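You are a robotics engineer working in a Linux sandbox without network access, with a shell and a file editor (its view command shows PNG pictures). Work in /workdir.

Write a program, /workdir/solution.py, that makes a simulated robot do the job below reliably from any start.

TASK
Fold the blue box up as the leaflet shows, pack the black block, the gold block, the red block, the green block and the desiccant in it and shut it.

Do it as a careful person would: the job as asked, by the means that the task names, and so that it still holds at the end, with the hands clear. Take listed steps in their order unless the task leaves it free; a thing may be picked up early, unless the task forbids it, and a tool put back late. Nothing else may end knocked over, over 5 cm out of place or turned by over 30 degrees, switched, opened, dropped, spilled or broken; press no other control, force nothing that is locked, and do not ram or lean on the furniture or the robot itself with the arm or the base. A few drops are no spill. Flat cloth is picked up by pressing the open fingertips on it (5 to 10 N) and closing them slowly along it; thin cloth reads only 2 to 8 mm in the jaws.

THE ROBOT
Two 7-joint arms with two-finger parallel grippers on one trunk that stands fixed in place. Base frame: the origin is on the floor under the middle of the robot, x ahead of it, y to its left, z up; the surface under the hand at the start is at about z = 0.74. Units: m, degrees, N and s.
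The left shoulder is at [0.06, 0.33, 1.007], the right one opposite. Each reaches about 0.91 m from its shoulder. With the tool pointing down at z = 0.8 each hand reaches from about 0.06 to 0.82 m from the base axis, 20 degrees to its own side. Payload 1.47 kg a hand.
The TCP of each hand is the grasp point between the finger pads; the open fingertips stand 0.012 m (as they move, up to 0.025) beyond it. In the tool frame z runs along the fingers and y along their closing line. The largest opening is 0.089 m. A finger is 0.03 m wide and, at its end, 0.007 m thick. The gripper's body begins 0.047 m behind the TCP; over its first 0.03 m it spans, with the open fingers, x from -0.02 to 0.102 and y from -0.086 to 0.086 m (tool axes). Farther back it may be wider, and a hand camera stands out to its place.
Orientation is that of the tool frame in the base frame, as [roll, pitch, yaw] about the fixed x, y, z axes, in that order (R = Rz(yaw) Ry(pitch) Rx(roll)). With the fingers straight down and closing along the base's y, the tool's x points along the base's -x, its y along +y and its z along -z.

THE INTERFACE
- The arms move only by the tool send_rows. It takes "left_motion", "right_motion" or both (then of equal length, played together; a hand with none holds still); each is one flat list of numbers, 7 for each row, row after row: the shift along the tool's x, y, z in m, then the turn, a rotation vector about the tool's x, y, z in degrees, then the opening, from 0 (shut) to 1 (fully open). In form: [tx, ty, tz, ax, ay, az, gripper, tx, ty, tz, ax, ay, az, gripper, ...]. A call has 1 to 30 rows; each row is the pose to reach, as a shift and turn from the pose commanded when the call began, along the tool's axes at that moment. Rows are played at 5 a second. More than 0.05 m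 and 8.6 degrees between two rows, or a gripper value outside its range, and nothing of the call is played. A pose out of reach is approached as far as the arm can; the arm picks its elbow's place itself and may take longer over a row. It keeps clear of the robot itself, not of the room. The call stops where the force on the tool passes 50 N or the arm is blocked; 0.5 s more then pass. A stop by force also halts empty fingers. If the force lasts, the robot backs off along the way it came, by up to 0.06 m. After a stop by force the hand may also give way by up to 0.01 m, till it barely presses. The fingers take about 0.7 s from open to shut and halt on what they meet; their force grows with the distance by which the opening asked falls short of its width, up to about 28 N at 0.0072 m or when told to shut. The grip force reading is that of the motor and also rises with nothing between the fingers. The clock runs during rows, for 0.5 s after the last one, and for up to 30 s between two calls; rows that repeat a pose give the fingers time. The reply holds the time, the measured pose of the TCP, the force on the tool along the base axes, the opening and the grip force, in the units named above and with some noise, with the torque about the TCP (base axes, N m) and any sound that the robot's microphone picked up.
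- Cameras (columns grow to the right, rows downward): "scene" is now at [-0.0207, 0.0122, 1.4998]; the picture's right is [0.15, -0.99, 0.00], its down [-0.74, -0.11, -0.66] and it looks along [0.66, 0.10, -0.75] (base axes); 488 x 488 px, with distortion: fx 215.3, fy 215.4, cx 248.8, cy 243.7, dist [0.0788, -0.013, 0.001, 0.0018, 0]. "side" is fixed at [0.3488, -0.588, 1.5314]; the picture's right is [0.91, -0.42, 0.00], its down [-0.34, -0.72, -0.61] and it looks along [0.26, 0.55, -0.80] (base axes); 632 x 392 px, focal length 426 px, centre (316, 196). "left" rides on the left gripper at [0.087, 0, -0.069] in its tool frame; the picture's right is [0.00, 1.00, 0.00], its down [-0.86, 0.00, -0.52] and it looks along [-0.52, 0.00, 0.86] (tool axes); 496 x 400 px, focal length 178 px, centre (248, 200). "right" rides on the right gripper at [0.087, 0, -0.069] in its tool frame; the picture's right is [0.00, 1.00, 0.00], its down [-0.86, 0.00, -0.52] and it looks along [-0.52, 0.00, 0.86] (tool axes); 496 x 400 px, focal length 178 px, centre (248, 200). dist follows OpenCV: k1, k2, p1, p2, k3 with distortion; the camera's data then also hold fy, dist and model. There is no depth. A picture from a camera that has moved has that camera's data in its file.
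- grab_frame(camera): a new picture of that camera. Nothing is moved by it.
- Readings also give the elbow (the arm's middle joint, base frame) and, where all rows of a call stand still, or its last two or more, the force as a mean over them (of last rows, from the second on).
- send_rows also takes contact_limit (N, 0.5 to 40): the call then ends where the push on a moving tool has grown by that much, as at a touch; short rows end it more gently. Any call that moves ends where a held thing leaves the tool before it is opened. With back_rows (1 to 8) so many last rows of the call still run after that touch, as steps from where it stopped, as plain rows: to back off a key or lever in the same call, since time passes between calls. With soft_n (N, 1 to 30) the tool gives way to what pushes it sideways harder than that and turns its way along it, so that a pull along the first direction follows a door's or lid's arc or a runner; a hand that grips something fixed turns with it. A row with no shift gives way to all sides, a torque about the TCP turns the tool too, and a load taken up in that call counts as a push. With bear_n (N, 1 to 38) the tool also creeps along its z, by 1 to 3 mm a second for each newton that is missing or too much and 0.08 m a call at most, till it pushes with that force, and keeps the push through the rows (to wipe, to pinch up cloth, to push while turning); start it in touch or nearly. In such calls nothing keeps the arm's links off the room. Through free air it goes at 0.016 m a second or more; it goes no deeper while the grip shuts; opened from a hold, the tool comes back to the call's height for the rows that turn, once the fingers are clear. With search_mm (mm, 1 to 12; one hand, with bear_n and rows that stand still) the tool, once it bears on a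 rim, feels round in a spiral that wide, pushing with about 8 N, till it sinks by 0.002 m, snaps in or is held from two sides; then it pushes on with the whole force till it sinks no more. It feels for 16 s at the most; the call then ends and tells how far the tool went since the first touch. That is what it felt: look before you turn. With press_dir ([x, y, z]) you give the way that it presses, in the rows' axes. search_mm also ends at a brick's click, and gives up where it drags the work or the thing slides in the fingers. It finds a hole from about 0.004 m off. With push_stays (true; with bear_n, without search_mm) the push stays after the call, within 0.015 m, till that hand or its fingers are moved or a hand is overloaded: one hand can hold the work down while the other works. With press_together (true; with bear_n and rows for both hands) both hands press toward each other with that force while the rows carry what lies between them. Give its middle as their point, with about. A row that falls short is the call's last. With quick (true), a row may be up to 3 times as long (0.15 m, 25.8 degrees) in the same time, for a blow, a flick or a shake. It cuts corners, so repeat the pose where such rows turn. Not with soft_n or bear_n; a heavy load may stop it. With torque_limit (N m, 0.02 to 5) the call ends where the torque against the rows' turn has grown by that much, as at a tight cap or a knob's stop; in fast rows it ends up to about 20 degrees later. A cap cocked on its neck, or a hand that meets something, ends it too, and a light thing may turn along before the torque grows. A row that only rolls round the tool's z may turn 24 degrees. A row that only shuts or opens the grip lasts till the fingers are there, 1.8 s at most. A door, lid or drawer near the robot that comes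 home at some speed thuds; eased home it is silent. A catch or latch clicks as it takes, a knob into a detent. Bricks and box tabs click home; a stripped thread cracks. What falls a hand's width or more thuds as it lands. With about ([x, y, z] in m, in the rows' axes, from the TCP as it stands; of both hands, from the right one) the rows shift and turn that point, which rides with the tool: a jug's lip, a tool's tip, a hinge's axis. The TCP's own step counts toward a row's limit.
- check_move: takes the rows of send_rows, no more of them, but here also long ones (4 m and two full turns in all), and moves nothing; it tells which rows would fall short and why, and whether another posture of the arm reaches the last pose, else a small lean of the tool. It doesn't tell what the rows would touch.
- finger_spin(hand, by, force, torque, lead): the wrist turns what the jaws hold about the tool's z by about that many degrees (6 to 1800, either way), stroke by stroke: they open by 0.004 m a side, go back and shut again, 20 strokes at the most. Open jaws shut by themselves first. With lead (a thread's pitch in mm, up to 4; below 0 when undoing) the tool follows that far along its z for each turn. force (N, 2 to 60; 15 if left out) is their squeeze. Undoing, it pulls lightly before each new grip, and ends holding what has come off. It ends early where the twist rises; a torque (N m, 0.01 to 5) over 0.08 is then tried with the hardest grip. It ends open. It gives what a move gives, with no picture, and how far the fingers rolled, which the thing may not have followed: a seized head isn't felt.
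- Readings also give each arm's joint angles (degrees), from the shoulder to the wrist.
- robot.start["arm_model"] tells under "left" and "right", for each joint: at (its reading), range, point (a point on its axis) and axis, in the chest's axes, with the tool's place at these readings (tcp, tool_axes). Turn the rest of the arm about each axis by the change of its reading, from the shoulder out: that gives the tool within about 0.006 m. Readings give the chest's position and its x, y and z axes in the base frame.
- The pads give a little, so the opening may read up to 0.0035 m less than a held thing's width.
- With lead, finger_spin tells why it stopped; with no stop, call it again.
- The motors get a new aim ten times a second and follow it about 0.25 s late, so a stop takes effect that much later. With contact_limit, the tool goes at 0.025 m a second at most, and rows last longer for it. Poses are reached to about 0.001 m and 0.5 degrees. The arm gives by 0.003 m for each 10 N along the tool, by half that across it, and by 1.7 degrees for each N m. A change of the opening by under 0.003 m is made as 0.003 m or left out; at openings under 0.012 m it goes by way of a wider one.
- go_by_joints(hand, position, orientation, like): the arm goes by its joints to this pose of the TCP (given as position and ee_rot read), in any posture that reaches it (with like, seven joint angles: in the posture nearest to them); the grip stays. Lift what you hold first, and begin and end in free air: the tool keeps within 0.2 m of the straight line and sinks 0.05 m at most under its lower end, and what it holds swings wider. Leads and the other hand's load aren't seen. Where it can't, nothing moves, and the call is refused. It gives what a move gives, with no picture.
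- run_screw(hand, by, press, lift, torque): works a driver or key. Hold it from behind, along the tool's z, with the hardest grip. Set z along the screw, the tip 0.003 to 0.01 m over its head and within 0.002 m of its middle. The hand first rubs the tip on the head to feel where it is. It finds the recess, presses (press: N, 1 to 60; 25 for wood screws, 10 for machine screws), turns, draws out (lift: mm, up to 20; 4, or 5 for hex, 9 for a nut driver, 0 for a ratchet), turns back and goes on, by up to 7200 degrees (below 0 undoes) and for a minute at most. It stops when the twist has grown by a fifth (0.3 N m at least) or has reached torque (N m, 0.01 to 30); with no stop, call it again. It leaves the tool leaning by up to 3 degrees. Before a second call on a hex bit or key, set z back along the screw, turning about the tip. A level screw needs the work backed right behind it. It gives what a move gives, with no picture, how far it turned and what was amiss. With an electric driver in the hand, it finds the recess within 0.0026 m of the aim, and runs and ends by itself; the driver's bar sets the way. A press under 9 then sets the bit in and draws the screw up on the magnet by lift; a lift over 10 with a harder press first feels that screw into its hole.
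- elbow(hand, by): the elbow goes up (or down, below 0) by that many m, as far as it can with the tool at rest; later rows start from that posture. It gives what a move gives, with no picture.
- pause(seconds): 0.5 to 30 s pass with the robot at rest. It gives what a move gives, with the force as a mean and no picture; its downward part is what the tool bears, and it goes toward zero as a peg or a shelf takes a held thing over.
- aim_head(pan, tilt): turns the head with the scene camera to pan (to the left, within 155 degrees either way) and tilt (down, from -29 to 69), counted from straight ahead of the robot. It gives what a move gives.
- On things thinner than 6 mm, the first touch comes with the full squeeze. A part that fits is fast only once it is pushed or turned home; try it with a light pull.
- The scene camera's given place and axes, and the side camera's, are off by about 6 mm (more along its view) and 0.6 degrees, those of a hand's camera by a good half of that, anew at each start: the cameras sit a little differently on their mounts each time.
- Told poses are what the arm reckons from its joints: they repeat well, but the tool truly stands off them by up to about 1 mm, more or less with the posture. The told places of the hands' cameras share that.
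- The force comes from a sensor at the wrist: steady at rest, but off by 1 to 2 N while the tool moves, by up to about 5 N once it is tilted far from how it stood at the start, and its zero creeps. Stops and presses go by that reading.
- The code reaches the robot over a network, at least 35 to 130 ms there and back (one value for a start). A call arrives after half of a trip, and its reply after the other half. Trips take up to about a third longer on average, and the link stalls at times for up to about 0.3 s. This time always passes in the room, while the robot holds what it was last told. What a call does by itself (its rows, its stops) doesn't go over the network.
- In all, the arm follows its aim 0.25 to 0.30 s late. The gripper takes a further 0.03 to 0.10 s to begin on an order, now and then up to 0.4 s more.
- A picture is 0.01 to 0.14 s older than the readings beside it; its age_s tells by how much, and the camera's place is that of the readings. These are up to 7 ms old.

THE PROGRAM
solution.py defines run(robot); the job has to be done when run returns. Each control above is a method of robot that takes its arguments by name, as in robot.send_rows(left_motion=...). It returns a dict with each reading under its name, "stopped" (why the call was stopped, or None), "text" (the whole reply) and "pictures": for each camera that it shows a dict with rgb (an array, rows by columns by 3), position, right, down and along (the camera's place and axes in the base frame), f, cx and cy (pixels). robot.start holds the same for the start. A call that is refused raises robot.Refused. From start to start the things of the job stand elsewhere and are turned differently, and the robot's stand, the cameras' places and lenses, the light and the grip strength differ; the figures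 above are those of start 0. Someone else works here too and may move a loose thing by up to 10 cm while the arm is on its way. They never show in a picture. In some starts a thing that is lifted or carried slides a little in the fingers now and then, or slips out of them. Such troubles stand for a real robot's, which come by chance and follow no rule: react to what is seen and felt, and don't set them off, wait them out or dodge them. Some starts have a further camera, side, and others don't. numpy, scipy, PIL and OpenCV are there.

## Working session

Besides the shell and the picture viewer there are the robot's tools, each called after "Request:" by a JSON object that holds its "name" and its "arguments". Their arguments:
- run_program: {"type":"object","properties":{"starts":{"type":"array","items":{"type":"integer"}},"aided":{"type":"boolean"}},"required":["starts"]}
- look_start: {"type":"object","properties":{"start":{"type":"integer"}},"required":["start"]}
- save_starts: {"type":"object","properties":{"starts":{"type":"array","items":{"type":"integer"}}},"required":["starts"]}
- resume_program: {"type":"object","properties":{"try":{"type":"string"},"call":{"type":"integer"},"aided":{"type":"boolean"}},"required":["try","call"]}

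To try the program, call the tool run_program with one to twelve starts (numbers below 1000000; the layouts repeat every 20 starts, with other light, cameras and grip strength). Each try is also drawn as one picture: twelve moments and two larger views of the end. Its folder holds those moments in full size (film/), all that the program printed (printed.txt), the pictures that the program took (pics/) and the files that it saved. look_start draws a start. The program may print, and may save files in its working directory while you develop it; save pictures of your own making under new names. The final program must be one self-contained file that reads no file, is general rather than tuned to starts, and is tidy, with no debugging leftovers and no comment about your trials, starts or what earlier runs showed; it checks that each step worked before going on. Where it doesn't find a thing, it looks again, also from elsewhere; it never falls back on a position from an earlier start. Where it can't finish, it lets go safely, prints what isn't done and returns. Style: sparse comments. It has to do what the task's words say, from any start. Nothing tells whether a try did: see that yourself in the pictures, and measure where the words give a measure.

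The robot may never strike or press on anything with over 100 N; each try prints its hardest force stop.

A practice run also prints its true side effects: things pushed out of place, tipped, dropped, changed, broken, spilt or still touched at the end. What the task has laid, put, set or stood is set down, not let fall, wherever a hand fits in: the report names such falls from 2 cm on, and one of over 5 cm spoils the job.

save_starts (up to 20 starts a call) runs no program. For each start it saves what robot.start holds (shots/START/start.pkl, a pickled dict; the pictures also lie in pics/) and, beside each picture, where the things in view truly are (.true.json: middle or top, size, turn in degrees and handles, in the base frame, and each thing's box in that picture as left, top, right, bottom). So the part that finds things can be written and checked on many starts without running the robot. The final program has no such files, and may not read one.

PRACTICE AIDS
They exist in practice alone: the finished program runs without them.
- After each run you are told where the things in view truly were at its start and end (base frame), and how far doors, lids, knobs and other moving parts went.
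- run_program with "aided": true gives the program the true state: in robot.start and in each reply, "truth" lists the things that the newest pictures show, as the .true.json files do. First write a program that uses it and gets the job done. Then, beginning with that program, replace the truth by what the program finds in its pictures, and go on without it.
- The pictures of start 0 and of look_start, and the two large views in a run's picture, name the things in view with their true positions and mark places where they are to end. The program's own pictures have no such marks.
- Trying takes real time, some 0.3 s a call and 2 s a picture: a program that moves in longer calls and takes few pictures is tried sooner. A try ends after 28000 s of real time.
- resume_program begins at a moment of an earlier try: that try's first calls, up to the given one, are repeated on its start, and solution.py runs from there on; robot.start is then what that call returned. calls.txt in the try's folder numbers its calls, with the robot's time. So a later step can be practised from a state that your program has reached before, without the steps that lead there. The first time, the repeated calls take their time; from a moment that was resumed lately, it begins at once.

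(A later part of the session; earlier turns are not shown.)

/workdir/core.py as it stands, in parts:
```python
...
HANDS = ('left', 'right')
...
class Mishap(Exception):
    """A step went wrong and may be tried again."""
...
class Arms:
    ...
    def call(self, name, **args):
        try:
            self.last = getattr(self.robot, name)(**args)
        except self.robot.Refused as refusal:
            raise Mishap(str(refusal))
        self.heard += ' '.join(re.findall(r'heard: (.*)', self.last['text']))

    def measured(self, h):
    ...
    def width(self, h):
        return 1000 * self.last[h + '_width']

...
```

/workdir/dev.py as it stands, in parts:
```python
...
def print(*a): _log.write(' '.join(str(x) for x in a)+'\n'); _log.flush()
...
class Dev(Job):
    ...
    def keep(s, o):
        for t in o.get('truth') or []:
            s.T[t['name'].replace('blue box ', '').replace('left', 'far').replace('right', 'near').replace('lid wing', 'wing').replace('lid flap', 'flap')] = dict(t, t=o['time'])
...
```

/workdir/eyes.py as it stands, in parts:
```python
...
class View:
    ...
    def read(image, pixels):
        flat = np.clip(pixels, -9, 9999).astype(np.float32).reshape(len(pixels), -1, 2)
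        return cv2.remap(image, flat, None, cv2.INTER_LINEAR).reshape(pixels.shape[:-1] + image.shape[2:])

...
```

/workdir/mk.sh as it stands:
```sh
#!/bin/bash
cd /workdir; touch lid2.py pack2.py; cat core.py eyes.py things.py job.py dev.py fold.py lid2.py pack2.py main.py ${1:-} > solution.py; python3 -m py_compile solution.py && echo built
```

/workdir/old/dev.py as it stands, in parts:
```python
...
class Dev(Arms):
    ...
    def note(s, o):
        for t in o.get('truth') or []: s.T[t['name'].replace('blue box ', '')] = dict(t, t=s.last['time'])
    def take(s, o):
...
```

```bash
cd /workdir && cat job.py dev.py fold.py main.py
```

```text
# ---------------------------------------------------------------- keeping track of the box

class Job(Arms):
    def __init__(self, robot):
        super().__init__(robot)
        self.box = {**dict.fromkeys(PANELS, 0.), 'x': 480., 'y': 0., 'z': 740., 'yaw': 0.}
        self.fix, self.wood, self.items, self.packed = {}, {}, {}, {}
        self.bench, self.views, self.worked = None, [], set()
        self.adopt(self.box)

    def adopt(self, box):
        self.box = box
        self.axes, self.origin = frames(box)['base']

    def look(self, *cameras):
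        views = []
        for name in cameras or HANDS:
            self.call('grab_frame', camera=name)
            views.append(View(name, self.last['pictures'][name], self.width(name) if name in HANDS else 0.,
                              self.fix.get(name, np.zeros(6)), self.wood.get(name)))
        return views

    def top(self):
        """A height at which the hands pass over the box."""
        return max(130., 35 + max((PANELS[n].corners @ R.T + t)[:, 2].max() for n, (R, t) in frames(self.box).items()) - self.box['z'])

    def hover(self, height=170., u=0., cams=None):
        goals = {}
        for h, v in zip(HANDS, (120, -180)):
            cam = self.posture(h, self.way(h)[1])[3] if cams is None else -OWN[h] * cams
            goals[h] = vec(u, v, max(height, self.top())), self.axes.T @ tool(cam), self.grip[h] if cams is None else 0.
        self.travel(self.top(), **goals)

    def survey(self):
        """Finds the blank, calibrates the hands' cameras on it, and maps the bench."""
        views = [View(n, p, self.width(n) if n in HANDS else 0.) for n, p in self.last['pictures'].items() if n != 'side']
        for pan in (0, 35, -35, None):
            box, area = search(views, self.box, np.arange(-60, 61, 3.))
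            if area > 60000:
                break
            if pan is None:
                raise Failed('the blank is not in sight')
            self.call('aim_head', pan=pan, tilt=50)
            views += self.look('scene')
        self.adopt({**box, 'yaw': 0., 'y': box['y'] + 70 * (1 - cos(box['yaw']))})
        for h in HANDS:
            if self.last[h + '_joint angles'][1] < -8:
                self.unwind(h)
        for _ in range(3):
            views = []
            for height, u, cams in ((220, 70, 165), (200, 50, 90), (150, 10, 0)):
                self.hover(height, u, cams)
                views += self.look()
            box, share = fit(views, search(views, box, box['yaw'] + np.arange(-30, 31, 3.))[0], dict(x=20, y=20, z=1, yaw=5), True)
            self.adopt(box)
            self.note('survey %.2f' % share, *[fm(v.fix) for v in views[:2]])  #D
            if share > 0.85:
                break
        else:
            raise Failed("the blank doesn't show its whole outline")
        for h in HANDS:
            own = [v for v in views if v.name == h]
            ring = np.vstack([v.read(v.rgb, at + 9 * normal) for v in own for _, _, at, normal in [outline(v, box)]])
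            self.fix[h], self.wood[h] = own[0].fix, np.median(ring[ring[:, 0] / (ring[:, 2] + 1) >= np.median(ring[:, 0] / (ring[:, 2] + 1))], 0)
            for v in own:
                v.wood = self.wood[h]
        self.spot(views, ITEMS)
        self.bench = Bench(views, box, self.items)

    def spot(self, views, names):
        """Notes where the things are that show well enough in the views."""
        for name in names:
            place, yaw, share = find_item(views, name, self.box['z'], self.origin)
            self.note_item(name, place, yaw, share)  #D
            if share > 0.5:
                self.items[name] = place, yaw
            else:
                self.items.pop(name, None)

    def locate(self, *creases, views=None):
        """Measures where the box is and how the creases named stand; True if it was found where expected."""
        self.views = views = views or self.look()
        self.worked |= set(creases)
        loose = {**dict(x=10, y=10, yaw=3), **dict.fromkeys(sorted(self.worked), 3)}
        best = (self.box, 0.)
        for lost in (False, True):
            box = search(views, self.box, self.box['yaw'] + np.arange(-32, 33, 4.))[0] if lost else self.box
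            box = fit(views, box, dict(x=10, y=10, yaw=3), reaches=(12, 6, 3))[0]
            for name in creases:
                box = scan(views, box, name)
            best = max(best, fit(views, box, loose, reaches=(6, 3, 2)), key=lambda f: f[1])
            if best[1] > 0.7:
                break
        self.note_box(*best)  #D
        if best[1] < 0.55:
            raise Mishap('the box is not as expected')
        moved = np.hypot(best[0]['x'] - self.box['x'], best[0]['y'] - self.box['y'])
        self.adopt(best[0])
        return moved < 12

    def station(self, holder, spot, R, force, worker, start, bias=(0, 0, 0)):
        """Puts one hand down on the base to hold it, and the other above where it is to begin."""
        self.travel(self.top(), (worker,), **{holder: (vec(*spot, 0), R, 0.), worker: start})
        if not self.locate():
            raise Mishap('the box has been moved')
        self.press(holder, (*spot, 3), R, force, bias)
        self.locate()

import pickle
_log = open('log.txt', 'w'); _rec = open('rec.pkl', 'wb')
def print(*a): _log.write(' '.join(str(x) for x in a)+'\n'); _log.flush()
def fm(a): return '['+' '.join('%.0f' % x if abs(x) >= 20 else '%.1f' % x for x in a)+']'
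def short(n): return ''.join(w[0] for w in n.split()).upper() if ' ' in n else n

class Dev(Job):
    def __init__(s, robot):
        s.T = {}; super().__init__(robot); s.keep(robot.start)
    def keep(s, o):
        for t in o.get('truth') or []:
            s.T[t['name'].replace('blue box ', '').replace('left', 'far').replace('right', 'near').replace('lid wing', 'wing').replace('lid flap', 'flap')] = dict(t, t=o['time'])
    def call(s, name, **args):
        try: super().call(name, **args)
        except Mishap as e: print('   REFUSED', name, e); raise
        o = s.last; s.keep(o); s.calls = getattr(s, 'calls', 0) + 1
        pickle.dump({k: v for k, v in o.items() if k != 'pictures' or name == 'grab_frame'} | {'call': name, 'box': s.box, 'fix': s.fix, 'wood': s.wood, 'T': {k: v for k, v in s.T.items() if o['time'] - v['t'] < 1}}, _rec); _rec.flush()
        odd = [l[:200] for l in o['text'].split('\n') if not l.startswith(('time', 'left_', 'right_', 'chest', 'head', 'left joints', 'right joints', 'stops so far')) and 'as much as was asked' not in l]
        if odd and name not in ('grab_frame', 'go_by_joints'): print('   !!', o['time'], odd)
    def fresh(s): return {k: v for k, v in s.T.items() if s.last['time'] - v['t'] < 0.9}
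    def note(s, tag, *more, hands=(), names=()):
        T = s.fresh()
        print('%5.1f' % s.last['time'], tag, *more, *['%s%s F%s w%.0f' % (h[0], fm(s.tip(h)), fm(s.force(h)), s.width(h)) for h in hands],
              *['%s=%.0f' % (short(n), T[n]['now']) for n in names if n in T])
    def note_box(s, box, share):
        T = s.fresh(); b = T.get('blue box')
        e = fm([box['x'] - 1000 * b['centre'][0], box['y'] - 1000 * b['centre'][1], wrap(box['yaw'] - b['yaw'] + 180)]) if b else ''
        bad = ['%s=%.0f/%s' % (short(n), box[n], '%.0f' % T[n]['now'] if n in T else '') for n in PANELS if n != 'base' and (abs(box[n] - s.shown.get(n, 0)) > 3 or n in T and abs(box[n] - T[n]['now']) > 3.5)]
        s.shown = dict(box)
        print('%5.1f' % s.last['time'], ' box', fm([box['x'], box['y'], box['yaw']]), '%.2f' % share, e, *bad)
    shown = {}
    def note_item(s, name, place, yaw, share):
        t = s.T.get(name)
        print('   ', name[:5], '%.2f' % share, *([] if place is None else [fm(place[:2]), fm([*(place[:2] - 1000 * vec(*t['centre'][:2])), wrap(yaw - t['yaw'], 90) * (name != 'desiccant')]) if t else '']))
    def unwind(s, h):
        q = s.last[h + '_joint angles']; super().unwind(h); s.note('unwind', h, fm(q[:3]), fm(s.last[h + '_joint angles']))


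# ---------------------------------------------------------------- making room

def side_poses(s, worker):
    """The worker's and the holder's axes for folding a side, and where the holder presses."""
    k = OWN[worker]
    if s > 0:
        return tool(-90 * k, 8, 0), tool(90 * k, 25, 180 + 10 * k), (-40, 0)
    return tool(-90 * k, 8, 180), tool(0, 30, -80 * k), (30, -20 * k)


def side_worker(job, s, frame=None):
    reach = {h: job.stretch(h, (X * s * 116, side_poses(s, h)[0], 0.5), frame) for h in HANDS}
    return max(HANDS, key=lambda h: reach[h] + 10 * (h == 'left') * s), max(reach.values())


def make_room(job):
    """Slides the blank to where it lies on the bench, within reach and clear of other things."""
    edge = np.vstack([p.rim[p.cut][::2] for p in PANELS.values()])
    fingers = np.array([(u, v, 0) for u, v in ((162, -20), (162, 20), (152, 115), (152, -110), (145, -225), (-20, 222), (20, 222), (-20, -385), (20, -385))])

    def room(pose, points):
        points = points @ turn(Z, pose[2]).T + vec(*pose[:2], 0)
        clear = [np.linalg.norm((points - place)[:, :2], axis=1) - 28 for place, _ in job.items.values()]
        return np.min([job.bench.room(points)] + clear, 0)

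    def cost(pose):
        frame = vec(*pose[:2], job.box['z']), turn(Z, pose[2])
        reach = [side_worker(job, 1, frame)[1], job.stretch('left', (vec(135, 120, 12), tool(0), 0), frame),
                 job.stretch('right', (vec(135, -120, 12), tool(0), 0), frame), job.stretch('right', (vec(-40, 0, 5), tool(0), 0), frame)]
        over = job.bench.edge + 14 - (edge @ frame[1].T)[:, 0].min() - pose[0]
        return (np.maximum(12 - room(pose, edge), 0).max() + np.maximum(8 - room(pose, fingers), 0).max() + 0.3 * max(over, 0)
                + max(35 - min(reach), 0) * 0.5 + 0.25 * abs(pose[2]) + 0.02 * np.hypot(*(pose - now)[:2]))

    now = vec(job.box['x'], job.box['y'], job.box['yaw'])
    goal = min((vec(job.bench.edge + x, now[1] + y, yaw) for x in range(110, 211, 10) for y in range(-100, 101, 10) for yaw in (-5, 0, 5)), key=cost)
    job.note('room', fm(now), '%.1f' % cost(now), fm(goal), '%.1f' % cost(goal), 'edge', job.bench.edge)  #D
    if cost(now) < cost(goal) + 3:
        return False
    first = lambda via: min(room(p, edge).min() for p in np.r_[np.linspace(now, via, 5)[1:], np.linspace(via, goal, 8)])
    via = max((now + (goal - now) * (a, b, c) - vec(back, 0, 0) for a in (0, 1) for b in (0, 1) for c in (0, 1) for back in (0, 20)),
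              key=lambda p: min(first(p), 15) - 0.02 * (np.linalg.norm(p - now) + np.linalg.norm(goal - p)))
    h = max(HANDS, key=lambda h: job.stretch(h, (Y * -30, tool(0), 0)))
    other = vec(0, OWN[OTHER[h]] * 250 - 30, 170), tool(0), 0
    job.travel(**{h: (Y * -30, tool(0), 0.7), OTHER[h]: other})
    if not job.locate():
        return True
    job.press(h, (0, -30, 3), tool(0), 12, g=0.7)
    p, R, _ = job.way(h)
    moves = [(job.inside(vec(*pose[:2], job.box['z'])), turn(Z, pose[2] - job.box['yaw'])) for pose in (via, goal)]
    job.go(**{h: [(t + Q @ p, Q @ R) for t, Q in moves]}, step=10, twist=2.5, rest=1)
    job.release(h)
    job.adopt({**job.box, **dict(zip(('x', 'y', 'yaw'), goal))})
    job.hover()
    job.locate()
    return True


# ---------------------------------------------------------------- folding the tray

class Flap:
    """A panel beyond a crease, worked by the pad of one hand's outer finger."""

    def __init__(self, job, h, hinge, out, length, R):
        self.job, self.h, self.hinge, self.out, self.length, self.R = job, h, np.array(hinge, float), out, length, R
        self.floor = self.depth = 0.

    def at(self, r, z, g=0.5, lean=0., side=1):
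        R = turn(np.cross(Z, self.out), lean) @ self.R
        return pad(self.hinge + self.out * r + Z * z, R, g, self.out * side)

    def go(self, way, **args):
        self.job.go(**{self.h: way}, **args)

    def where(self, measured=True):
        tip, R, g = self.job.way(self.h, measured)
        p = 2 * tip - pad(tip, R, g, self.out)[0] - self.hinge
        return vec(p @ self.out, p[2])

    def force(self):
        f = self.job.force(self.h)
        return vec(f @ self.out, f[2])

    def feel_floor(self):
        r = self.length + 7
        self.go(self.at(r, 70))
        self.job.lower(self.h, self.at(r, 6))
        self.job.tare(self.h)
        for z in (0.5, -1, -2.5, -4):
            self.go(self.at(r, z), step=3, rest=1)
            if self.force()[1] > 1.5:
                self.floor = z + self.force()[1] / 3
                break
        self.job.note('  floor %.1f' % self.floor, fm(self.force()))  #D

    def lift(self, rest, push, to, follow=0.3):
        """Pushes against the panel's edge and carries it up by friction; gives the angle reached."""
        L = self.length
        r, z = L * cos(rest), self.floor + (1.5 if rest else -0.5)
        self.depth = max(0., L * sin(rest) - 2)
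        self.go([self.at(L + 7, self.where()[1]), self.at(L + 7, z + 1), self.at(r + 2, z)], step=8)
        self.go(self.at(r - 0.85 * push, z), step=3)
        out = [fm(self.where()), fm(self.force())]  #D
        if not rest:
            self.hinge += self.out * np.clip(self.where()[0] - L, -4, 4)
        best, up = 0., vec(0, self.depth - self.floor)
        for _ in range(12):
            angle, aim = bearing(self.where() + up), self.where(False) + up
            along = vec(cos(angle), sin(angle))
            out.append('%.0f:%.0f' % (angle, self.force() @ along))  #D
            if np.linalg.norm(self.force()) < 1:
                break
            best = angle
            if angle > to - 2:
                break
            goal = push * (np.interp(angle, (25, 50), (1, 0.55)) if rest else 1)
            aim = aim - along * np.clip(0.7 * (goal - self.force() @ along), -3, 3)
            rise = min(10., 1500 / L, to + 1 - angle) * vec(1, 2, 3) / 3
            self.go([self.at(*turn(Z, a)[:2, :2] @ aim - up, 0.5, -follow * max(0, angle + a - 15)) for a in rise], step=8)
        self.job.note('  lift', *out)  #D
        return best

    def erect(self, push, rest=0., first=26, to=52):
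        """Stands the panel up from its resting angle."""
        L = self.length
        self.feel_floor()
        most = self.lift(0, push, first) if rest < 6 else 9 + 2 * min(rest, 40)
        for _ in range(3):
            self.job.wait(1)
            reached = self.lift(max(3., 0.5 * (most - 9)), push, to)
            most = max(most, reached)
            if reached > to - 2:
                break
        else:
            raise Mishap("a panel didn't come up")
        self.go([self.at(L * cos(a) + 1.5 * sin(a) - np.interp(a, (55, 85), (5, 2)), L * sin(a) - self.depth - 3,
                         np.interp(a, (55, 75), (0.5, 0.35)), np.interp(a, (55, 85), (-10, -4))) for a in range(58, 89, 6)], step=6)

    def poke(self, a):
        r = self.length - 9
        return self.at(r * cos(a) + 1.5 * sin(a), 1.5 + r * sin(a) - 1.5 * cos(a), 0.35, np.interp(a, (95, 150), (-4, 5)))

    def overfold(self, over, force=0.):
        """Folds the standing panel far over, so that it springs back to about square."""
        self.go([self.poke(a) for a in np.linspace(95, over, 8)], step=8, rest=1)
        for _ in range(6):
            more = force - np.linalg.norm(self.force())
            if more < 0.7:
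                break
            self.job.shift(self.h, -(self.out * 0.4 + Z) * min(5, more), rest=1)
        self.job.note('  over', hands=[self.h], names=['far side', 'near side', 'flap'])  #D
        self.job.wait(4)
        self.go([self.poke(a) for a in np.linspace(over, 75, 6)], step=12, rest=1)
        self.job.shift(self.h, Z * 70)


def fold_side(job, s):
    name, worker = SIDE[s] + ' side', side_worker(job, s)[0]
    R, holding, spot = side_poses(s, worker)
    flap = Flap(job, worker, X * s * 81.5, X * s, 48, R)
    job.station(OTHER[worker], spot, holding, 30, worker, flap.at(55, 0), X * s * 3)
    if job.box[name] < 50:
        flap.erect(14, job.box[name])
    else:
        job.lower(worker, flap.poke(job.box[name] - 25))
        job.tare(worker)
    flap.overfold(148, 14)
    job.release(OTHER[worker])
    job.box[name] = 88.


def fold_ears(job, end):
    worker = 'left' if end > 0 else 'right'
    job.station(OTHER[worker], (-10, -30 * end), tool(0, 25, -90 * end), 15, worker, (vec(-110, 150 * end, 0), tool(0), 0.))
    for s in (-1, 1):
        name = f'{SIDE[s]} {END[end]} ear'
        if ear_is_in(job, name):
            continue
        side, over = job.box[SIDE[s] + ' side'], 144 if end > 0 else 164
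        hinge, inward = vec(s * 81.5, 84.5 if end > 0 else -83.5, 1.5), vec(-s * sin(side - 2), 0, cos(side - 2))

        def at(a):
            R = tool(0, np.interp(a, (45, 100), (0, 10)), 90 + 90 * s)
            along, normal = Y * end * cos(a) + inward * sin(a), Y * end * sin(a) - inward * cos(a)
            reach = 15 * abs(normal @ R[:, 0]) + 6.7 * abs(normal @ R[:, 1]) + max(0., 20 * normal @ R[:, 2])
            return np.linalg.solve([along, normal, Z], [38 + along @ hinge, 1.5 + reach + normal @ hinge, 12]), R, 0.

        start = job.box[name] - 26
        job.go(**{worker: (at(start)[0] + Z * 60, *at(start)[1:])})
        job.lower(worker, at(start))
        job.go(**{worker: [at(a) for a in np.linspace(start + 14, over, 14)]}, step=14, rest=15)
        job.note('  over', hands=[worker], names=[name])  #D
        job.go(**{worker: [at(a) for a in np.linspace(over, over / 2, 6)]}, step=14)
        job.shift(worker, Z * 60)
        job.box[name] = 0.58 * over
    job.release(OTHER[worker])


def ear_is_in(job, name):
    return job.box[name] > (74 if 'front' in name else 87)


FRONT = ('front wall', 'wall top', 'inner wall')


def fold_front(job):
    """Stands the front wall up and rolls it over the ears till its tabs click into the base."""
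    flap = Flap(job, 'left', Y * 136, Y, 54.5, tool(0, 8, 90))
    job.station('right', (-10, -30), tool(0, 25, -90), 28, 'left', flap.at(61, 0), Y * 3)
    flap.erect(9, 0, 44)
    flap.R = tool(0)
    flap.go([flap.at(1.5, 36, 0.3), flap.at(1.5, 30, 0.3), flap.at(1.5, 30, 0)], step=8, rest=2)
    job.note('  grip', hands=['left'], names=FRONT)  #D
    if job.width('left') < 1:
        raise Mishap("the front wall isn't in the fingers")
    flap.hinge -= Y * 49.5
    carry = lambda a: flap.at(49.5 * cos(a) + 1.5, 25 + 49.5 * sin(a), 0)
    flap.go([carry(a) for a in range(15, 91, 5)], step=6, rest=10)
    job.note('  up', hands=['left'], names=FRONT)  #D
    flap.go([carry(a) for a in (80, 70, 60)], step=8)
    job.shift('left', 0, 0.7)
    job.shift('left', vec(0, 10, 50))
    job.box.update(zip(FRONT, (50., 15., 30.)))
    job.locate(*FRONT)

    flap = Flap(job, 'left', (0, 0, 0), Y, 0, tool(0))
    flap.go([flap.at(162, 120, 0, 25), flap.at(162, 65, 0, 25)], rest=1)
    job.tare('left')

    def roll(a):
        wall = np.interp(a, (120, 165, 185), (72, 82, 89))
        top = vec(86.5 + 49.5 * cos(wall), 1.5 + 49.5 * sin(wall))
        bend = wall + np.interp(a, (120, 165, 225), (45, 70, 85))
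        r, z = top + 7 * vec(cos(bend), sin(bend)) + 37 * vec(cos(a), sin(a)) + 1.5 * vec(sin(a), -cos(a))
        lean = np.interp(a, (180, 225), (25, 0))
        face = 88.5 + 45 * cos(wall) + np.interp(a, (135, 165), (8, 0))
        return flap.at(r, z, np.interp(a, (120, 150), (0, 1)) * (face - r) / cos(lean) / STROKE, lean, -1)

    flap.go([flap.at(136, 72, 0, 25), flap.at(112, 85, 0, 25), roll(105), roll(120)], step=8)
    for a in range(135, 226, 15):
        flap.go([roll(a - 10), roll(a - 5), roll(a)], step=6)
        if a in (165, 195, 225): job.note('  roll%d' % a, hands=['left'], names=FRONT)  #D
        if job.force('left')[2] > 25:
            raise Mishap("the front wall doesn't roll over")
    flap.go(flap.at(50, 7, 38.5 / STROKE, 0, -1), step=5, rest=1)
    job.heard = ''
    flap.go([flap.at(88 if w else 83.3, 7, w / STROKE) for w in (28, 20, 14, 0)], step=3, rest=3)
    job.note('  pinch', hands=['left'], names=FRONT)  #D
    flap.go((vec(0, 83, 8), None, 0.4), rest=2)
    flap.go([(vec(0, 83, 70), tool(0), 0.4), (vec(0, 80, 60), tool(0), 0.)], rest=1)
    job.tare('left')
    for z in range(50, 34, -4):
        flap.go((vec(0, 80, z),), rest=1)
        if job.force('left')[2] > 22:
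            break
    job.note('  seat', hands=['left'], names=FRONT)  #D
    job.shift('left', Z * 40)
    job.release('right')
    job.box.update(zip(FRONT, (89.5, 93.5, 85.5)))
    job.box.update({n: 90. for n in PANELS if 'side' in n or 'front ear' in n})


# ---------------------------------------------------------------- the job

def back_off(job):
    """Lets go and lifts both hands clear."""
    for h in HANDS:
        job.aim[h] = job.measured(h)
    held = {h: (None, None, job.width(h) / STROKE + 0.15) for h in HANDS if job.width(h) > 1 and job.grip[h] * STROKE < job.width(h) - 1}
    if held:
        job.go(**held, rest=2)
    job.go(**{h: (job.way(h)[0] - job.way(h)[1][:, 2] * 60,) for h in HANDS}, step=15, slack=100)


def until(job, what, creases, done, step, *args, tries=4):
    """Repeats a step till a look at the box shows that it has worked."""
    for _ in range(tries):
        job.note('STEP', what)  #D
        try:
            step(job, *args)
        except Mishap as mishap:
            print(f'{what}: {mishap}')
            back_off(job)
            raise Failed('dev')  #D
        job.hover()
        job.locate(*creases)
        if done():
            return
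        raise Failed('dev')  #D
    raise Failed(what + ' is not done')


def fold_tray(job):
    for _ in range(3):
        if not make_room(job):
            break
    for s in (1, -1):
        name = SIDE[s] + ' side'
        until(job, 'folding the ' + name, [name], lambda: job.box[name] > 80, fold_side, s)
    for end in (1, -1):
        ears = [f'{SIDE[s]} {END[end]} ear' for s in SIDE]
        until(job, f'folding the {END[end]} ears', ears, lambda: all(ear_is_in(job, n) for n in ears), fold_ears, end)
    until(job, 'rolling the front wall', [], lambda: job.heard.count('click') > 1, fold_front)


def run(robot):
    job = Job(robot)
    job = Dev(robot)  #D
    try:
        job.survey()
        fold_tray(job)
    except (Failed, Mishap) as failure:
        print('Not done:', failure)
```

```bash
cd /workdir && cat old/lid.py && grep -n "def lid_point" -A14 steps.py && cat old/pack.py old/st.py
```

```text
def lid_axes(a):
    """Along the lid from its hinge, and out of its inner face."""
    return vec(0, -cos(a), sin(a)), vec(0, sin(a), cos(a))


def raise_back(A):
    sh = logger(A, 'right', 'back wall', 'lid', 'lid flap', 'right lid wing', 'left lid wing')
    F = Flap(A, 'right', (0, -86.5, 0), -Y, 253.5, tool(0, 8, -90))
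    A.travel(left=((-10, 0, 0), tool(0, 25, 90), 0), right=F.at(260, 0))
    A.press('left', (-10, 0, 3), tool(0, 25, 90), 25, bias=-Y * 2); A.truth()
    F.feel_floor()
    F.lift(0, 6, 50); A.wait(3); sh('first')
    F.go([F.at(250 * cos(a), 250 * sin(a), 0.5, -0.3 * max(0, a - 15)) for a in range(45, 9, -5)]); sh('back')
    F.go([F.at(275, 50, .5), F.at(278, 40, 1, 27), F.at(275, 10, 1, 27)], step=15)
    F.go([F.at(239 * cos(a) - 0, 239 * sin(a), 1, np.interp(a, (5, 25), (27, 32))) for a in range(3, 49, 5)], step=15); sh('second')
    carry_up(A)


def carry_up(A):
    sh = logger(A, 'right', 'back wall', 'lid', 'lid flap', 'right lid wing', 'left lid wing')
    hold = lambda a, g=0., r=236.: (vec(0, -86.5, 1.5) + lid_axes(a)[0] * r, tool(0, 90 - a, -90), g)
    A.go(right=hold(52, 0, 235), rest=2, step=10); sh('grip')
    A.go(right=[hold(a) for a in range(56, 101, 4)], step=18); sh('up'); A.snap('left', 'side'); A.show('up')
    A.wait(4)
    A.go(right=[hold(a) for a in range(94, 51, -6)], step=25); sh('down')
    A.go(right=hold(50, .7), rest=1); A.go(right=hold(50, .7, 300)); A.snap('left', 'side'); A.show('free')


def bend_flap(A, a=48):
    sh = logger(A, 'right', 'back wall', 'lid', 'lid flap')
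    def at(a, f, r=27., g=0.):
        return vec(0, -86.5, 1.5) + lid_axes(a)[0] * 212 + lid_axes(a + f)[0] * r, tool(0, 90 - a - f, -90), g
    A.go(right=[at(a, 0, 100, .9)], rest=1); A.tare('right'); A.lower('right', at(a, 0, 26, .9))
    A.go(right=at(a, 0, 26), rest=2); sh('grip')
    for k in np.linspace(0, 1, 5)[1:]:
        A.go(right=[at(a * (1 - j), 90 * j) for j in (k - 1 / 6, k - 1 / 12, k)], step=12, twist=5); sh('k%.2f' % k)
    F = Flap(A, 'right', (0, -298.5, 0), -Y, 36, tool(0, 8, -90))
    F.overfold(175, 6, sh); A.shift('right', Z * 90); A.snap('left', 'side'); A.show('free')


def bend_wing(A, s, wall=42, lid=6, most=80):
    sh = logger(A, 'right', 'back wall', 'lid', 'lid flap', 'right lid wing', 'left lid wing')
    a = wall + lid
    d, n = lid_axes(a)
    def at(t, along=118., g=0.):
        return lid_point(wall, lid, along) + X * s * 77.5 + 31 * (X * s * cos(t) + n * sin(t)), turn(d, s * t) @ tool(0, 90 - a, -90), g
    A.go(right=[at(0, 260, .8), at(0, 170, .8)], rest=1); A.tare('right')
    A.lower('right', at(0, 118, .8)); A.go(right=at(0), rest=2); sh('grip')
    for t in (most / 2, most):
        A.go(right=[at(t - most * k / 8) for k in (3, 2, 1, 0)], twist=5); sh('t%d' % t)
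    A.wait(3)
    A.go(right=[at(most * k / 8) for k in (7, 6, 5, 4)], twist=5); sh('back')
    A.go(right=at(most / 2, 118, .4), rest=2); sh('open')
    A.go(right=at(most / 2, 260, .4)); sh('free')


def shut(A):
    sh = logger(A, 'right', 'back wall', 'lid', 'lid flap', 'right lid wing', 'left lid wing')
    def look(tag): A.snap('side'); A.show(tag)
    R = tool(90, 40, -90)
    def ramp(a):
        wall = min(0.93 * a, 91)
        along = np.interp(a, (10, 50, 55, 100), (151, 140, 138, 148))
        return lid_point(wall, a - wall, along, 1.5 + (163 - along) * max(0, np.tan(np.radians(50 - a)))) - R[:, 0] * 15, R, 0.
    turned = {1: turn(X, -15) @ tool(0, 8, 0), -1: turn(X, 10) @ tool(90, 20, 180)}
    def wing(s, a, u):
        Q = turned[s]
        edge = 15 * Q[:, 0] if s > 0 else 6.7 * Q[:, 1] * -np.sign(Q[0, 1])
        return lid_point(91, a - 91, 118, -28) + X * s * u + Y * 2 + edge, Q, 0.
    p = ramp(8)[0]; p[2] = 12
    A.travel(200, left=(vec(130, 100, 0), turned[1], 0), right=((0, -292, 0), tool(0, 14, 90), .6))
    hold = lambda a, g=0.: (lid_point(a, 0, 158.5, -22), tool(0, 11 + a, 90), g)
    A.lower('right', hold(5, .6)); A.go(right=hold(5), rest=2); sh('grip')
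    A.go(right=[hold(a) for a in range(10, 51, 5)]); A.wait(2); sh('up')
    A.go(right=[hold(a) for a in (42, 34, 26)]); A.go(right=hold(26, .6), rest=1); A.shift('right', Z * 60); look('rest')
    A.travel(200, left=(vec(130, 100, 0), turned[1], 0), right=(p - Y * 30, R, 0))
    A.lower('right', (p - Y * 30, R, 0)); A.lower('right', (p, R, 0))
    A.go(right=[ramp(a) for a in range(15, 91, 5)], step=20); look('ramp'); A.go(right=[ramp(a) for a in range(94, 119, 4)], step=20); look('ramp')
    A.go(left=[wing(1, 118, 125)], rest=1); A.tare('left')
    A.go(left=[wing(1, 118, 84)], step=8, rest=1); look('far')
    A.go(right=[ramp(110), ramp(100)], step=15); look('let go')
    A.go(right=[(vec(-130, -90, 190), tool(90, 20, -135)), wing(-1, 118, 125)], rest=1); A.tare('right')
    A.go(right=wing(-1, 118, 84), step=8, rest=1); look('near')
    A.go(left=wing(1, 118, 71), right=wing(-1, 118, 71), step=4, rest=1); look('squeeze')
    for a in (128, 138, 148, 158):
        A.go(left=wing(1, a, 71), right=wing(-1, a, 71), step=8); look('a%d' % a)
    A.go(left=wing(1, 158, 100), right=wing(-1, 158, 100), step=8); look('open')
    A.go(left=(vec(130, 180, 200),), right=[(vec(-100, 0, 200),), (vec(0, 40, 170), tool(90, 15, -90))], rest=1); A.tare('right'); look('above')
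    for z in (120, 100, 80, 65, 55, 51, 47):
        A.go(right=(vec(0, 50, z),), step=8, rest=1); sh('z%d' % z)
        if A.force('right')[2] > 10: break
    A.wait(5); look('held')
    A.shift('right', Z * 90); look('free'); A.wait(10); look('later')


def shut2(A, far='right'):
    near = OTHER[far]
    sh = logger(A, 'right', 'back wall', 'lid', 'lid flap', 'right lid wing', 'left lid wing')
    def look(tag): A.snap('side', 'scene'); A.show(tag)
    own = {'left': -1, 'right': 1}
    turned = {1: turn(X, own[far] * 22) @ tool(0, 12, 0), -1: turn(X, own[near] * 15) @ tool(180, 14, 180)}
    w0, l0 = A.ang('back wall'), A.ang('lid')
    def at(s, a, t, clear=0., up=0.):
        Q = turned[s]
        wall = np.interp(a, (w0 + l0, 100), (w0, 91))
        along = np.interp(a, (15, 100, 158), (98, 102, 110))
        depth = 41 * sin(min(t, 80)) - 13
        u = 77.5 + np.interp(t, (0, 40, 60, 78, 100), (41, 31.4, 20.5, 8.5, -3)) + 1.5 + np.interp(t, (60, 90), (-3, 0)) + clear
        return lid_point(wall, a - wall, along, -depth) + X * s * u + 15 * Q[:, 0] + Z * up, Q, 0.
    both = lambda pts, **k: A.go(**{far: [at(1, *p) for p in pts], near: [at(-1, *p) for p in pts]}, **k)
    a0 = w0 + l0
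    A.go(left=(vec(100, 260, 200),)); A.unwind('left', (vec(-60, 200, 170), tool(-100))); print(A.last['left_joint angles'])
    A.go(left=(vec(-130, 100, 170), turned[-1]), right=[(vec(0, -260, 170), tool(45)), (vec(130, -230, 170), turned[1])])
    both([(a0, 40, 10, 100)], rest=1); A.tare('left'); A.tare('right')
    both([(a0, 40, 10, 20), (a0, 40, 10)], step=15); look('beside')
    both([(a0, t) for t in range(40, 101, 10)], step=6, rest=1); look('squeeze')
    for a in (40, 70, 100, 120, 135, 145, 156):
        both([(x, 100) for x in np.linspace(a0, a, 7)[1:]], step=12); a0 = a; look('a%d' % a)
    both([(a0, 100, 25)], step=8); look('open')
    both([(a0, 100, 25, 130)]); look('clear')
    A.go(left=(vec(-130, 180, 200),), right=[(vec(0, 40, 170), tool(90, 15, -90))], rest=1); A.tare('right'); look('above')
    for z in (120, 100, 80, 65, 55, 51, 47):
        A.go(right=(vec(0, 50, z),), step=8, rest=1); sh('z%d' % z)
        if A.force('right')[2] > 10: break
    A.wait(5); look('held')
    A.shift('right', Z * 90); look('free'); A.wait(10); look('later')
196:def lid_point(wall, lid, along, out=0.):
197-    """A point of the lid, so far from its hinge and so far out of its middle plane."""
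198-    a = wall + lid
199-    return vec(0, -86.5 - 49 * cos(wall) - along * cos(a) - out * sin(a), 1.5 + 49 * sin(wall) + along * sin(a) - out * cos(a))
200-
201-
202-def back(A):
203-    sh = logger(A, 'right', 'back wall', 'lid', 'lid flap', 'right lid wing', 'left lid wing', 'right back ear', 'left back ear')
204-    A.travel(left=((-10, 0, 0), tool(0, 25, 90), 0), right=((0, -296, 0), tool(0, 7, 90), .4))
205-    A.press('left', (-10, 0, 3), tool(0, 25, 90), 20); A.truth()
206-    hold = lambda a, g=0.: (lid_point(a, 0, 161, -18), tool(0, 7 + a, 90), g)
207-    A.lower('right', hold(0, .4)); A.go(right=hold(0), rest=3); sh('grip')
208-    for a in (15, 30, 45):
209-        A.go(right=[hold(a - 10), hold(a - 5), hold(a)]); sh('a%d' % a)
210-    A.wait(3)

ITEMS = ('black block', 'gold block', 'red block', 'green block', 'desiccant')
SLOTS = dict(zip(ITEMS, ((40, 31), (40, -38), (-5, 31), (-5, -38), (-46, -3.5))))
SIZES = dict(zip(ITEMS, [(42, 36)] * 4 + [(36, 28)]))


def hand_points(width):
    """Points on the outline of a hand, in the tool's axes from its tip."""
    s = np.arange(0, 80, 5.)
    out = width / 2 + np.interp(s, (0, 18, 22, 40, 46, 52, 61), (6.7, 6.7, 12.5, 13, 20, 30, 38))
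    points = [(x, side * y, -d) for d, y in zip(s, out) for side in (-1, 1) for x in (-15, -5, 5, 15)]
    points += [(x, side * width / 2, 0) for side in (-1, 1) for x in (-15, 0, 15)]
    for d in np.arange(60, 260, 12.):
        a, b = np.interp(d, (60, 90, 160), (22, 24, 48)), np.interp(d, (60, 90, 110), (45, 58, 48))
        points += [(a * np.clip(1.2 * cos(t), -1, 1), b * sin(t), -d) for t in range(0, 360, 30)]
    points += [(x, y, -d) for x in (72, 87, 102) for y in (-16, 0, 16) for d in (70, 85, 102)]
    points += [(x, 0, -d) for x, d in ((65, 105), (55, 120), (45, 135))]
    return np.array(points, float)


def gap(points, solids):
    """Least distance from points to boxes (middle, axes, half sizes); below zero inside."""
    least = np.inf
    for middle, axes, half in solids:
        d = np.abs((points - middle) @ axes) - half
        least = min(least, (np.linalg.norm(np.maximum(d, 0), axis=1) + np.minimum(d.max(1), 0)).min())
    return least


def item_solids(name, place, yaw, floor=0.):
    width, height = SIZES[name]
    middle = vec(*place[:2], floor + height / 2)
    if name == 'desiccant':
        return [(middle, turn(Z, a), vec(17.5, 9, height / 2)) for a in (0, 45, 90, 135)]
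    return [(middle, turn(Z, yaw), vec(width, width, height) / 2)]


def box_solids(wall=45., lid=5.):
    I = np.eye(3)
    solids = [(vec(s * 81.5, 0, 25), I, vec(2, 86, 25)) for s in (-1, 1)]
    solids += [(vec(0, 83, 25), I, vec(83, 5, 26)), (vec(0, -83, 25), I, vec(83, 3, 25))]
    R = turn(X, -wall - lid)
    solids += [(lid_point(wall, lid, 95, -20) + X * s * 74, R, vec(6, 65, 21)) for s in (-1, 1)]
    return solids + [(lid_point(wall, lid, 82), R, vec(78, 82, 3)), (lid_point(wall, lid, 160, -20), R, vec(74, 5, 22))]


def stretch(A, h, way):
    """How far the arm is from being stretched out at a way point."""
    R = A.axes @ way[1]
    chest = np.array(A.last['chest axes'])
    shoulder = 1000 * (np.array(A.last['chest position']) + chest.T @ A.robot.start['arm_model'][h]['point'][0])
    q = A.origin + A.axes @ way[0] - R[:, 2] * (247 + tip_length(way[2])) - shoulder
    axial = q @ R[:, 2]
    return 640 - np.hypot(np.linalg.norm(q - axial * R[:, 2]) - 76, axial)


def plan_carry(A, name, place, yaw, solids):
    """Ways to take a thing to its slot, the safest first."""
    width, height = SIZES[name]
    slot, plans = vec(*SLOTS[name], 3), []
    loose = hand_points(width + 8)
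    for cam in np.arange(-120, 121, 20) if name == 'desiccant' else wrap(yaw + np.arange(4) * 90):
        if abs(cam) > 125:
            continue
        for lean in range(-5, 41, 5):
            at = lambda p, c, up=0.: (vec(p[0], p[1], p[2] + height / 2 - 1 + 4 * sin(lean) + up) + 10 * sin(lean) * vec(cos(c), sin(c), 0), tool(c, lean, c + 180))
            start = vec(*place[:2], 0)
            entry = slot - X * (3 if name == 'desiccant' else 7)
            via = vec(max(place[0], 170), slot[1], 0) if place[1] < -50 else (start + entry) / 2
            path = [at(start, cam, 75), at((start + via) / 2, cam * 0.7, 75), at(via, cam * 0.4, 75), at(entry, 0, 72), at(entry, 0, 30), at(entry, 0), at(slot, 0)]
            room = min(gap(np.vstack([loose @ R.T + p for p, R in path]), solids), 6)
            for margin in (26, 18, 12):
                points = hand_points(width + margin)
                clear = min(gap(np.vstack([points @ R.T + p for p, R in (at(start, cam, up) for up in (0, 20, 45, 75))]), solids), 8)
                for h in HANDS:
                    reach = min(stretch(A, h, (*w, 0.5)) for w in path + [at(start, cam)])
                    score = min(room, clear + margin / 4 - 3, clear + 1, reach / 2) + 0.1 * (clear + room + margin / 3 + min(reach, 60) / 6 - abs(cam) / 30 - abs(lean - 20) / 5)
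                    plans.append(dict(score=score, hand=h, grasp=at(start, cam), path=path, opening=(width + margin) / STROKE,
                                      note=(cam, lean, margin, room, clear, reach)))
    return sorted(plans, key=lambda p: -p['score'])
def park(h):
    return (vec(20, 260 if h == 'left' else -260, 170), tool(0), 1)

def pack(A):
    A.travel(170, left=park('left'), right=park('right')); A.snap('side', 'left', 'right')
    P = {n: (A.axes.T @ (vec(*A.T[n]['centre']) * 1000 - A.origin), A.T[n]['yaw'] - A.T['blue box']['yaw'] + 180, 0) for n in ITEMS}
    for n in ITEMS:
        p, yaw, _ = P.pop(n)
        plan = plan_carry(A, n, p, yaw, box_solids(8, 0) + [x for k, v in P.items() for x in item_solids(k, *v)])[0]
        h, (p, R), path, g = plan['hand'], plan['grasp'], plan['path'], plan['opening']
        print(n, h, fm(plan['note']))
        if abs(A.way(OTHER[h])[0][1]) < 250: A.go(**{OTHER[h]: park(OTHER[h])})
        A.go(**{h: [(vec(*p[:2], 130), R, g), (p + Z * 75,)]}, rest=1); A.tare(h)
        A.lower(h, (p, R, g)); A.go(**{h: (None, None, 0)}, rest=2)
        A.go(**{h: path[:5]}, carrying=True, rest=2)
        A.lower(h, (path[5][0] + Z * 2, path[5][1])); A.go(**{h: (path[6][0] + Z * 2,)}, step=5); A.go(**{h: (path[6][0] - Z * 1.5,)}, rest=1)
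        A.go(**{h: (None, None, (SIZES[n][0] + 9) / STROKE)}, rest=1); A.shift(h, Z * 80); A.snap(h)
        print('   at', fm(A.axes.T @ (vec(*A.T[n]['centre']) * 1000 - A.origin)), A.T[n]['yaw'] - A.T['blue box']['yaw'] + 180)
        P[n] = (SLOTS[n], 0, 3)
    A.show('packed')

def run(robot):
    A = Dev(robot); A.snap('side', 'scene'); A.truth(); A.show('start')
    shut2(A)
```

```bash
cd /workdir && cat last.sh mont.py t_common.py; ls runs | tail -5; cat runs/054/log.txt | head -30; cat runs/054/printed.txt | tail -20; nproc; free -g
```

```text
#!/bin/bash
d=$(ls -d runs/* | tail -1); echo $d; cat $d/log.txt | sed "$2"; f=$(ls $d/pics/*.png | grep -v /000 | tail -12); [ -n "$f" ] && python3 mont.py v/a.png 4 ${1:-0.7} $f
import sys,cv2,numpy as np,glob
def mont(files,out,cols=3,sc=1.0,rot=False):
    ims=[]
    for f in files:
        im=cv2.imread(f)
        if rot: im=im[::-1,::-1].copy()
        im=cv2.resize(im,None,fx=sc,fy=sc,interpolation=cv2.INTER_CUBIC)
        cv2.putText(im,f.split('/')[-1][:-4],(5,18),0,0.6,(0,0,255),2); ims.append(im)
    h=max(i.shape[0] for i in ims); w=max(i.shape[1] for i in ims)
    ims=[cv2.copyMakeBorder(i,0,h-i.shape[0],0,w-i.shape[1],0) for i in ims]
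    while len(ims)%cols: ims.append(np.zeros_like(ims[0]))
    cv2.imwrite(out,np.vstack([np.hstack(ims[r:r+cols]) for r in range(0,len(ims),cols)]))
if __name__=='__main__':
    mont(sys.argv[4:],sys.argv[1],int(sys.argv[2]),float(sys.argv[3]))
import json,glob,pickle,time,sys
exec(open('core.py').read()+open('pack.py').read().split('def gap')[0]+open('eyes.py').read()+open('things.py').read())
def truth(d):
    T={}
    for f in sorted(glob.glob(d)):
        t=json.load(open(f)); t=t if isinstance(t,list) else t.get('things',t)
        for x in t: T[x['name']]=x
    return T
FLAT={**{n:0. for n in PANELS},'x':480.,'y':0.,'z':740.,'yaw':0.}
def draw(v,state,k=2):
    im=cv2.resize((v.rgb*(0.6+0.4*v.free[...,None]))[...,::-1].astype('u1'),None,fx=k,fy=k,interpolation=cv2.INTER_CUBIC)
    for p in outline(v,state)[2]: cv2.circle(im,tuple(np.int32((p+.5)*k*8-4)),8,(0,0,255),-1,cv2.LINE_AA,3)
    return im
050_start12
051_start12
052_start12
053_start12
054_start0
2
               total        used        free      shared  buff/cache   available
Mem:               3           0           3           0           0           3
Swap:              0           0           0cat: runs/054/log.txt: No such file or directory
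cat: runs/054/printed.txt: No such file or directory
```

```bash
cd /workdir && python3 - <<'E'
import re
s=open('core.py').read()
s=s.replace('''            self.last = getattr(self.robot, name)(**args)
        except self.robot.Refused as refusal:
            raise Mishap(str(refusal))
        self.heard += ' '.join(re.findall(r'heard: (.*)', self.last['text']))
''','''            reply = getattr(self.robot, name)(**args)
        except self.robot.Refused as refusal:
            raise Mishap(str(refusal))
        self.last = {**self.last, **reply}
        self.heard += ' '.join(re.findall(r'heard: (.*)', reply['text']))
        return reply  #D
''')
open('core.py','w').write(s)
s=open('dev.py').read()
s=s.replace("dict(t, t=o['time'])","dict(t, t=s.last['time'])")
s=s.replace("try: super().call(name, **args)","try: o = super().call(name, **args)")
s=s.replace("o = s.last; s.keep(o);","s.keep(o);")
s=s.replace("if o['time'] - v['t'] < 1}}","if s.last['time'] - v['t'] < 1}, 'time': s.last['time'], 'w': [s.width(h) for h in HANDS]}")
s=s.replace("print('   !!', o['time'], odd)","print('   !!', s.last['time'], odd)")
s=s.replace("if k != 'pictures' or name == 'grab_frame'}","if k not in ('pictures', 'truth') or name == 'grab_frame' and k != 'truth'}")
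open('dev.py','w').write(s)
E
./mk.sh; ls runs/054_start0; du -sh runs; df -h /workdir | tail -1
```

```text
built
calls.txt
film
film.png
log.txt
pics
printed.txt
rec.pkl
solution.py
305M	runs
/dev/vda        252G  1.8G   80G   3% /
```

Request:
{"name": "run_program", "arguments": {"starts": [0], "aided": true}}

```text
start 0: the program ran to its end; ended at 234 s after 170 calls; force stops 0; side effects: none; picture: runs/055_start0/film.png
truly, at the start (base frame, m): blue box middle [0.521, -0.017, 0.741], turned 147.0 degrees; black block middle [0.739, 0.1, 0.758], turned -96.0 degrees; blue box inside top [0.52, -0.019, 0.743], turned 147.0 degrees; gold block middle [0.771, 0.278, 0.758], turned -31.0 degrees; red block middle [0.743, 0.029, 0.758], turned -79.0 degrees; green block middle [0.738, -0.087, 0.758], turned -122.0 degrees; desiccant middle [0.691, -0.18, 0.754], turned 65.0 degrees; blue box right front ear middle [0.494, 0.135, 0.741], turned to -0.0 degrees (shut 90.0, open 0.0); blue box inner wall middle [0.612, 0.122, 0.741], turned to -0.0 degrees (shut 90.0, open 0.0); blue box wall top middle [0.597, 0.099, 0.741], turned to -0.0 degrees (shut 90.0, open 0.0); blue box front wall middle [0.582, 0.076, 0.741], turned to -0.0 degrees (shut 90.0, open 0.0); blue box lid middle [0.403, -0.199, 0.741], turned to -0.0 degrees (shut 90.0, open 0.0); blue box back wall middle [0.46, -0.111, 0.741], turned to -0.0 degrees (shut 90.0, open 0.0); blue box left lid wing middle [0.481, -0.255, 0.741], turned to 0.0 degrees (shut 90.0, open 0.0); blue box right lid wing middle [0.32, -0.15, 0.741], turned to 0.0 degrees (shut 90.0, open 0.0); blue box lid flap middle [0.347, -0.284, 0.741], turned to 0.0 degrees (shut 90.0, open 0.0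)
truly, at the end (base frame, m): blue box middle [0.525, -0.037, 0.741], turned 147.0 degrees; black block middle [0.739, 0.1, 0.758], turned -96.0 degrees; blue box inside top [0.524, -0.038, 0.743], turned 147.0 degrees; gold block middle [0.771, 0.278, 0.758], turned -31.0 degrees; red block middle [0.743, 0.029, 0.758], turned -79.0 degrees; green block middle [0.738, -0.087, 0.758], turned -122.0 degrees; desiccant middle [0.691, -0.18, 0.754], turned 65.0 degrees; blue box back wall middle [0.465, -0.13, 0.742], turned to 0.0 degrees (shut 90.0, open 0.0); blue box right back ear middle [0.39, -0.08, 0.766], turned to -14.6 degrees (shut 90.0, open 0.0); blue box right side middle [0.456, 0.008, 0.766], turned to 86.6 degrees (shut 90.0, open 0.0); blue box left back ear middle [0.543, -0.178, 0.766], turned to -20.6 degrees (shut 90.0, open 0.0); blue box left side middle [0.594, -0.082, 0.766], turned to 88.7 degrees (shut 90.0, open 0.0); blue box lid middle [0.407, -0.219, 0.742], turned to -0.0 degrees (shut 90.0, open 0.0); blue box right lid wing middle [0.324, -0.169, 0.742], turned to -0.0 degrees (shut 90.0, open 0.0); blue box front wall middle [0.586, 0.056, 0.742], turned to 0.0 degrees (shut 90.0, open 0.0); blue box right front ear middle [0.511, 0.106, 0.766], turned to -14.6 degrees (shut 90.0, open 0.0)
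truly, parts that move: blue box right front ear turns from 90 (shut) to 0 (open) degrees: -0 at the start, -33.6 to -0 on the way, -14.6 at the end; blue box inner wall turns from 90 (shut) to 0 (open) degrees: -0 at the start, -0 to -0 on the way, -0 at the end; blue box wall top turns from 90 (shut) to 0 (open) degrees: -0 at the start, -0 to -0 on the way, -0 at the end; blue box front wall turns from 90 (shut) to 0 (open) degrees: -0 at the start, -0 to 0.1 on the way, 0 at the end; blue box lid turns from 90 (shut) to 0 (open) degrees: -0 at the start, -0.2 to -0 on the way, -0 at the end; blue box back wall turns from 90 (shut) to 0 (open) degrees: -0 at the start, -0 to 0.2 on the way, 0 at the end; blue box left lid wing turns from 90 (shut) to 0 (open) degrees: 0 at the start, 0 to 0 on the way, 0 at the end; blue box right lid wing turns from 90 (shut) to 0 (open) degrees: 0 at the start, 0 to 0 on the way, -0 at the end
```

```bash
cd /workdir && cat runs/055_start0/log.txt; cat runs/055_start0/printed.txt | tail
```

```text
  6.2 unwind left [123 -38 -91] [-5.7 8.4 2.5 108 -0.5 63 -93]
 11.5 unwind right [81 -28 -49] [-6.1 6.9 3.1 103 -0.6 70 -93]
 24.8 survey 0.93 [-2.0 0.6 4.4 -0.3 -0.3 -0.0] [-2.8 -1.9 -3.7 0.0 0.2 -0.2]
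    black 0.71 [741 99] [2.5 -0.7 1.4]
    gold  0.89 [770 276] [-0.7 -1.7 -1.0]
    red b 0.93 [743 29] [-0.3 -0.3 -2.7]
    green 0.80 [739 -87] [0.5 -0.1 -1.4]
    desic 0.98 [691 -180] [0.4 -0.1 0.0]
 24.8 room [521 -18.7 -33] 59.3 [522 -39 0.0] 0.9 edge 372.0
 31.8  box [522 -18.0 -33] 0.84 [0.7 -1.0 0.1]
   !! 43.6 ['stopped in row 3 (right hand): the held thing left the tool; the commanded pose is now the measured one']
 49.2  box [523 -27 -31] 0.87 [-0.1 -0.7 0.5]
 49.2 room [523 -27 -31] 58.2 [522 -37 0.0] 1.0 edge 372.0
 53.5  box [524 -26 -31] 0.77 [0.6 -0.3 0.6]
   !! 64.0 ['stopped in row 3 (right hand): the held thing left the tool; the commanded pose is now the measured one']
 69.8  box [523 -28 -31] 0.90 [-0.9 -1.1 -0.1]
 69.8 room [523 -28 -31] 57.8 [522 -38 0.0] 0.7 edge 372.0
 74.2  box [524 -28 -31] 0.80 [0.0 -0.7 -0.1]
   !! 85.8 ['stopped in row 3 (right hand): the held thing left the tool; the commanded pose is now the measured one']
 91.3  box [524 -30 -31] 0.88 [-0.4 -1.1 0.0]
 91.3 STEP folding the far side
 96.9  box [524 -31 -31] 0.94 [-0.1 -1.6 0.0]
105.9  box [530 -34 -31] 0.86 [0.5 -1.4 -0.2]
111.2   floor -0.2 [-0.4 2.4]
118.7   lift [46 0.7] [12.4 -0.6] 1:12 8:12 15:13 25:13
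130.3   lift [46 4.8] [12.2 0.4] 12:12 19:13 26:13 35:13 43:12 53:11
139.8   over r[36 1.9 22] F[7.7 -1.1 11.3] w33 FS=147 NS=0
155.1  box [527 -34 -32] 0.76 [-0.8 -1.1 -0.5] FS=89/ FFE=0/-21 FBE=0/-21
155.1 STEP folding the near side
161.1  box [527 -34 -32] 0.65 [-0.6 -1.5 -0.3] FFE=0/-21 FBE=0/-21
171.1  box [526 -33 -32] 0.57 [-0.2 -1.1 -0.3] FFE=0/-21 FBE=0/-21
176.5   floor 0.4 [0.2 4.1]
184.8   lift [47 0.2] [17.8 10.9] -0:18 3:11 9:13 17:14 26:17
196.9   lift [45 0.4] [14.3 4.7] 7:15 11:14 20:16 28:15 42:18 55:10
204.2   over l[-31 -1.6 26] F[-6.4 -0.4 12.1] w32 FS=89 NS=147
219.4  box [527 -34 -33] 0.58 [-0.5 0.6 0.0] FFE=0/-21 FBE=0/-21 NS=86/ NFE=0/-15 NBE=0/-15
219.4 STEP folding the front ears
225.0  box [529 -35 -33] 0.67 [0.9 -0.2 0.1] FBE=0/-21 NFE=0/-15 NBE=0/-15
232.1  box [529 -35 -33] 0.54 [0.9 0.4 -0.1] FBE=0/-21 NFE=0/-15 NBE=0/-15
folding the front ears: the box is not as expected
Not done: dev
```

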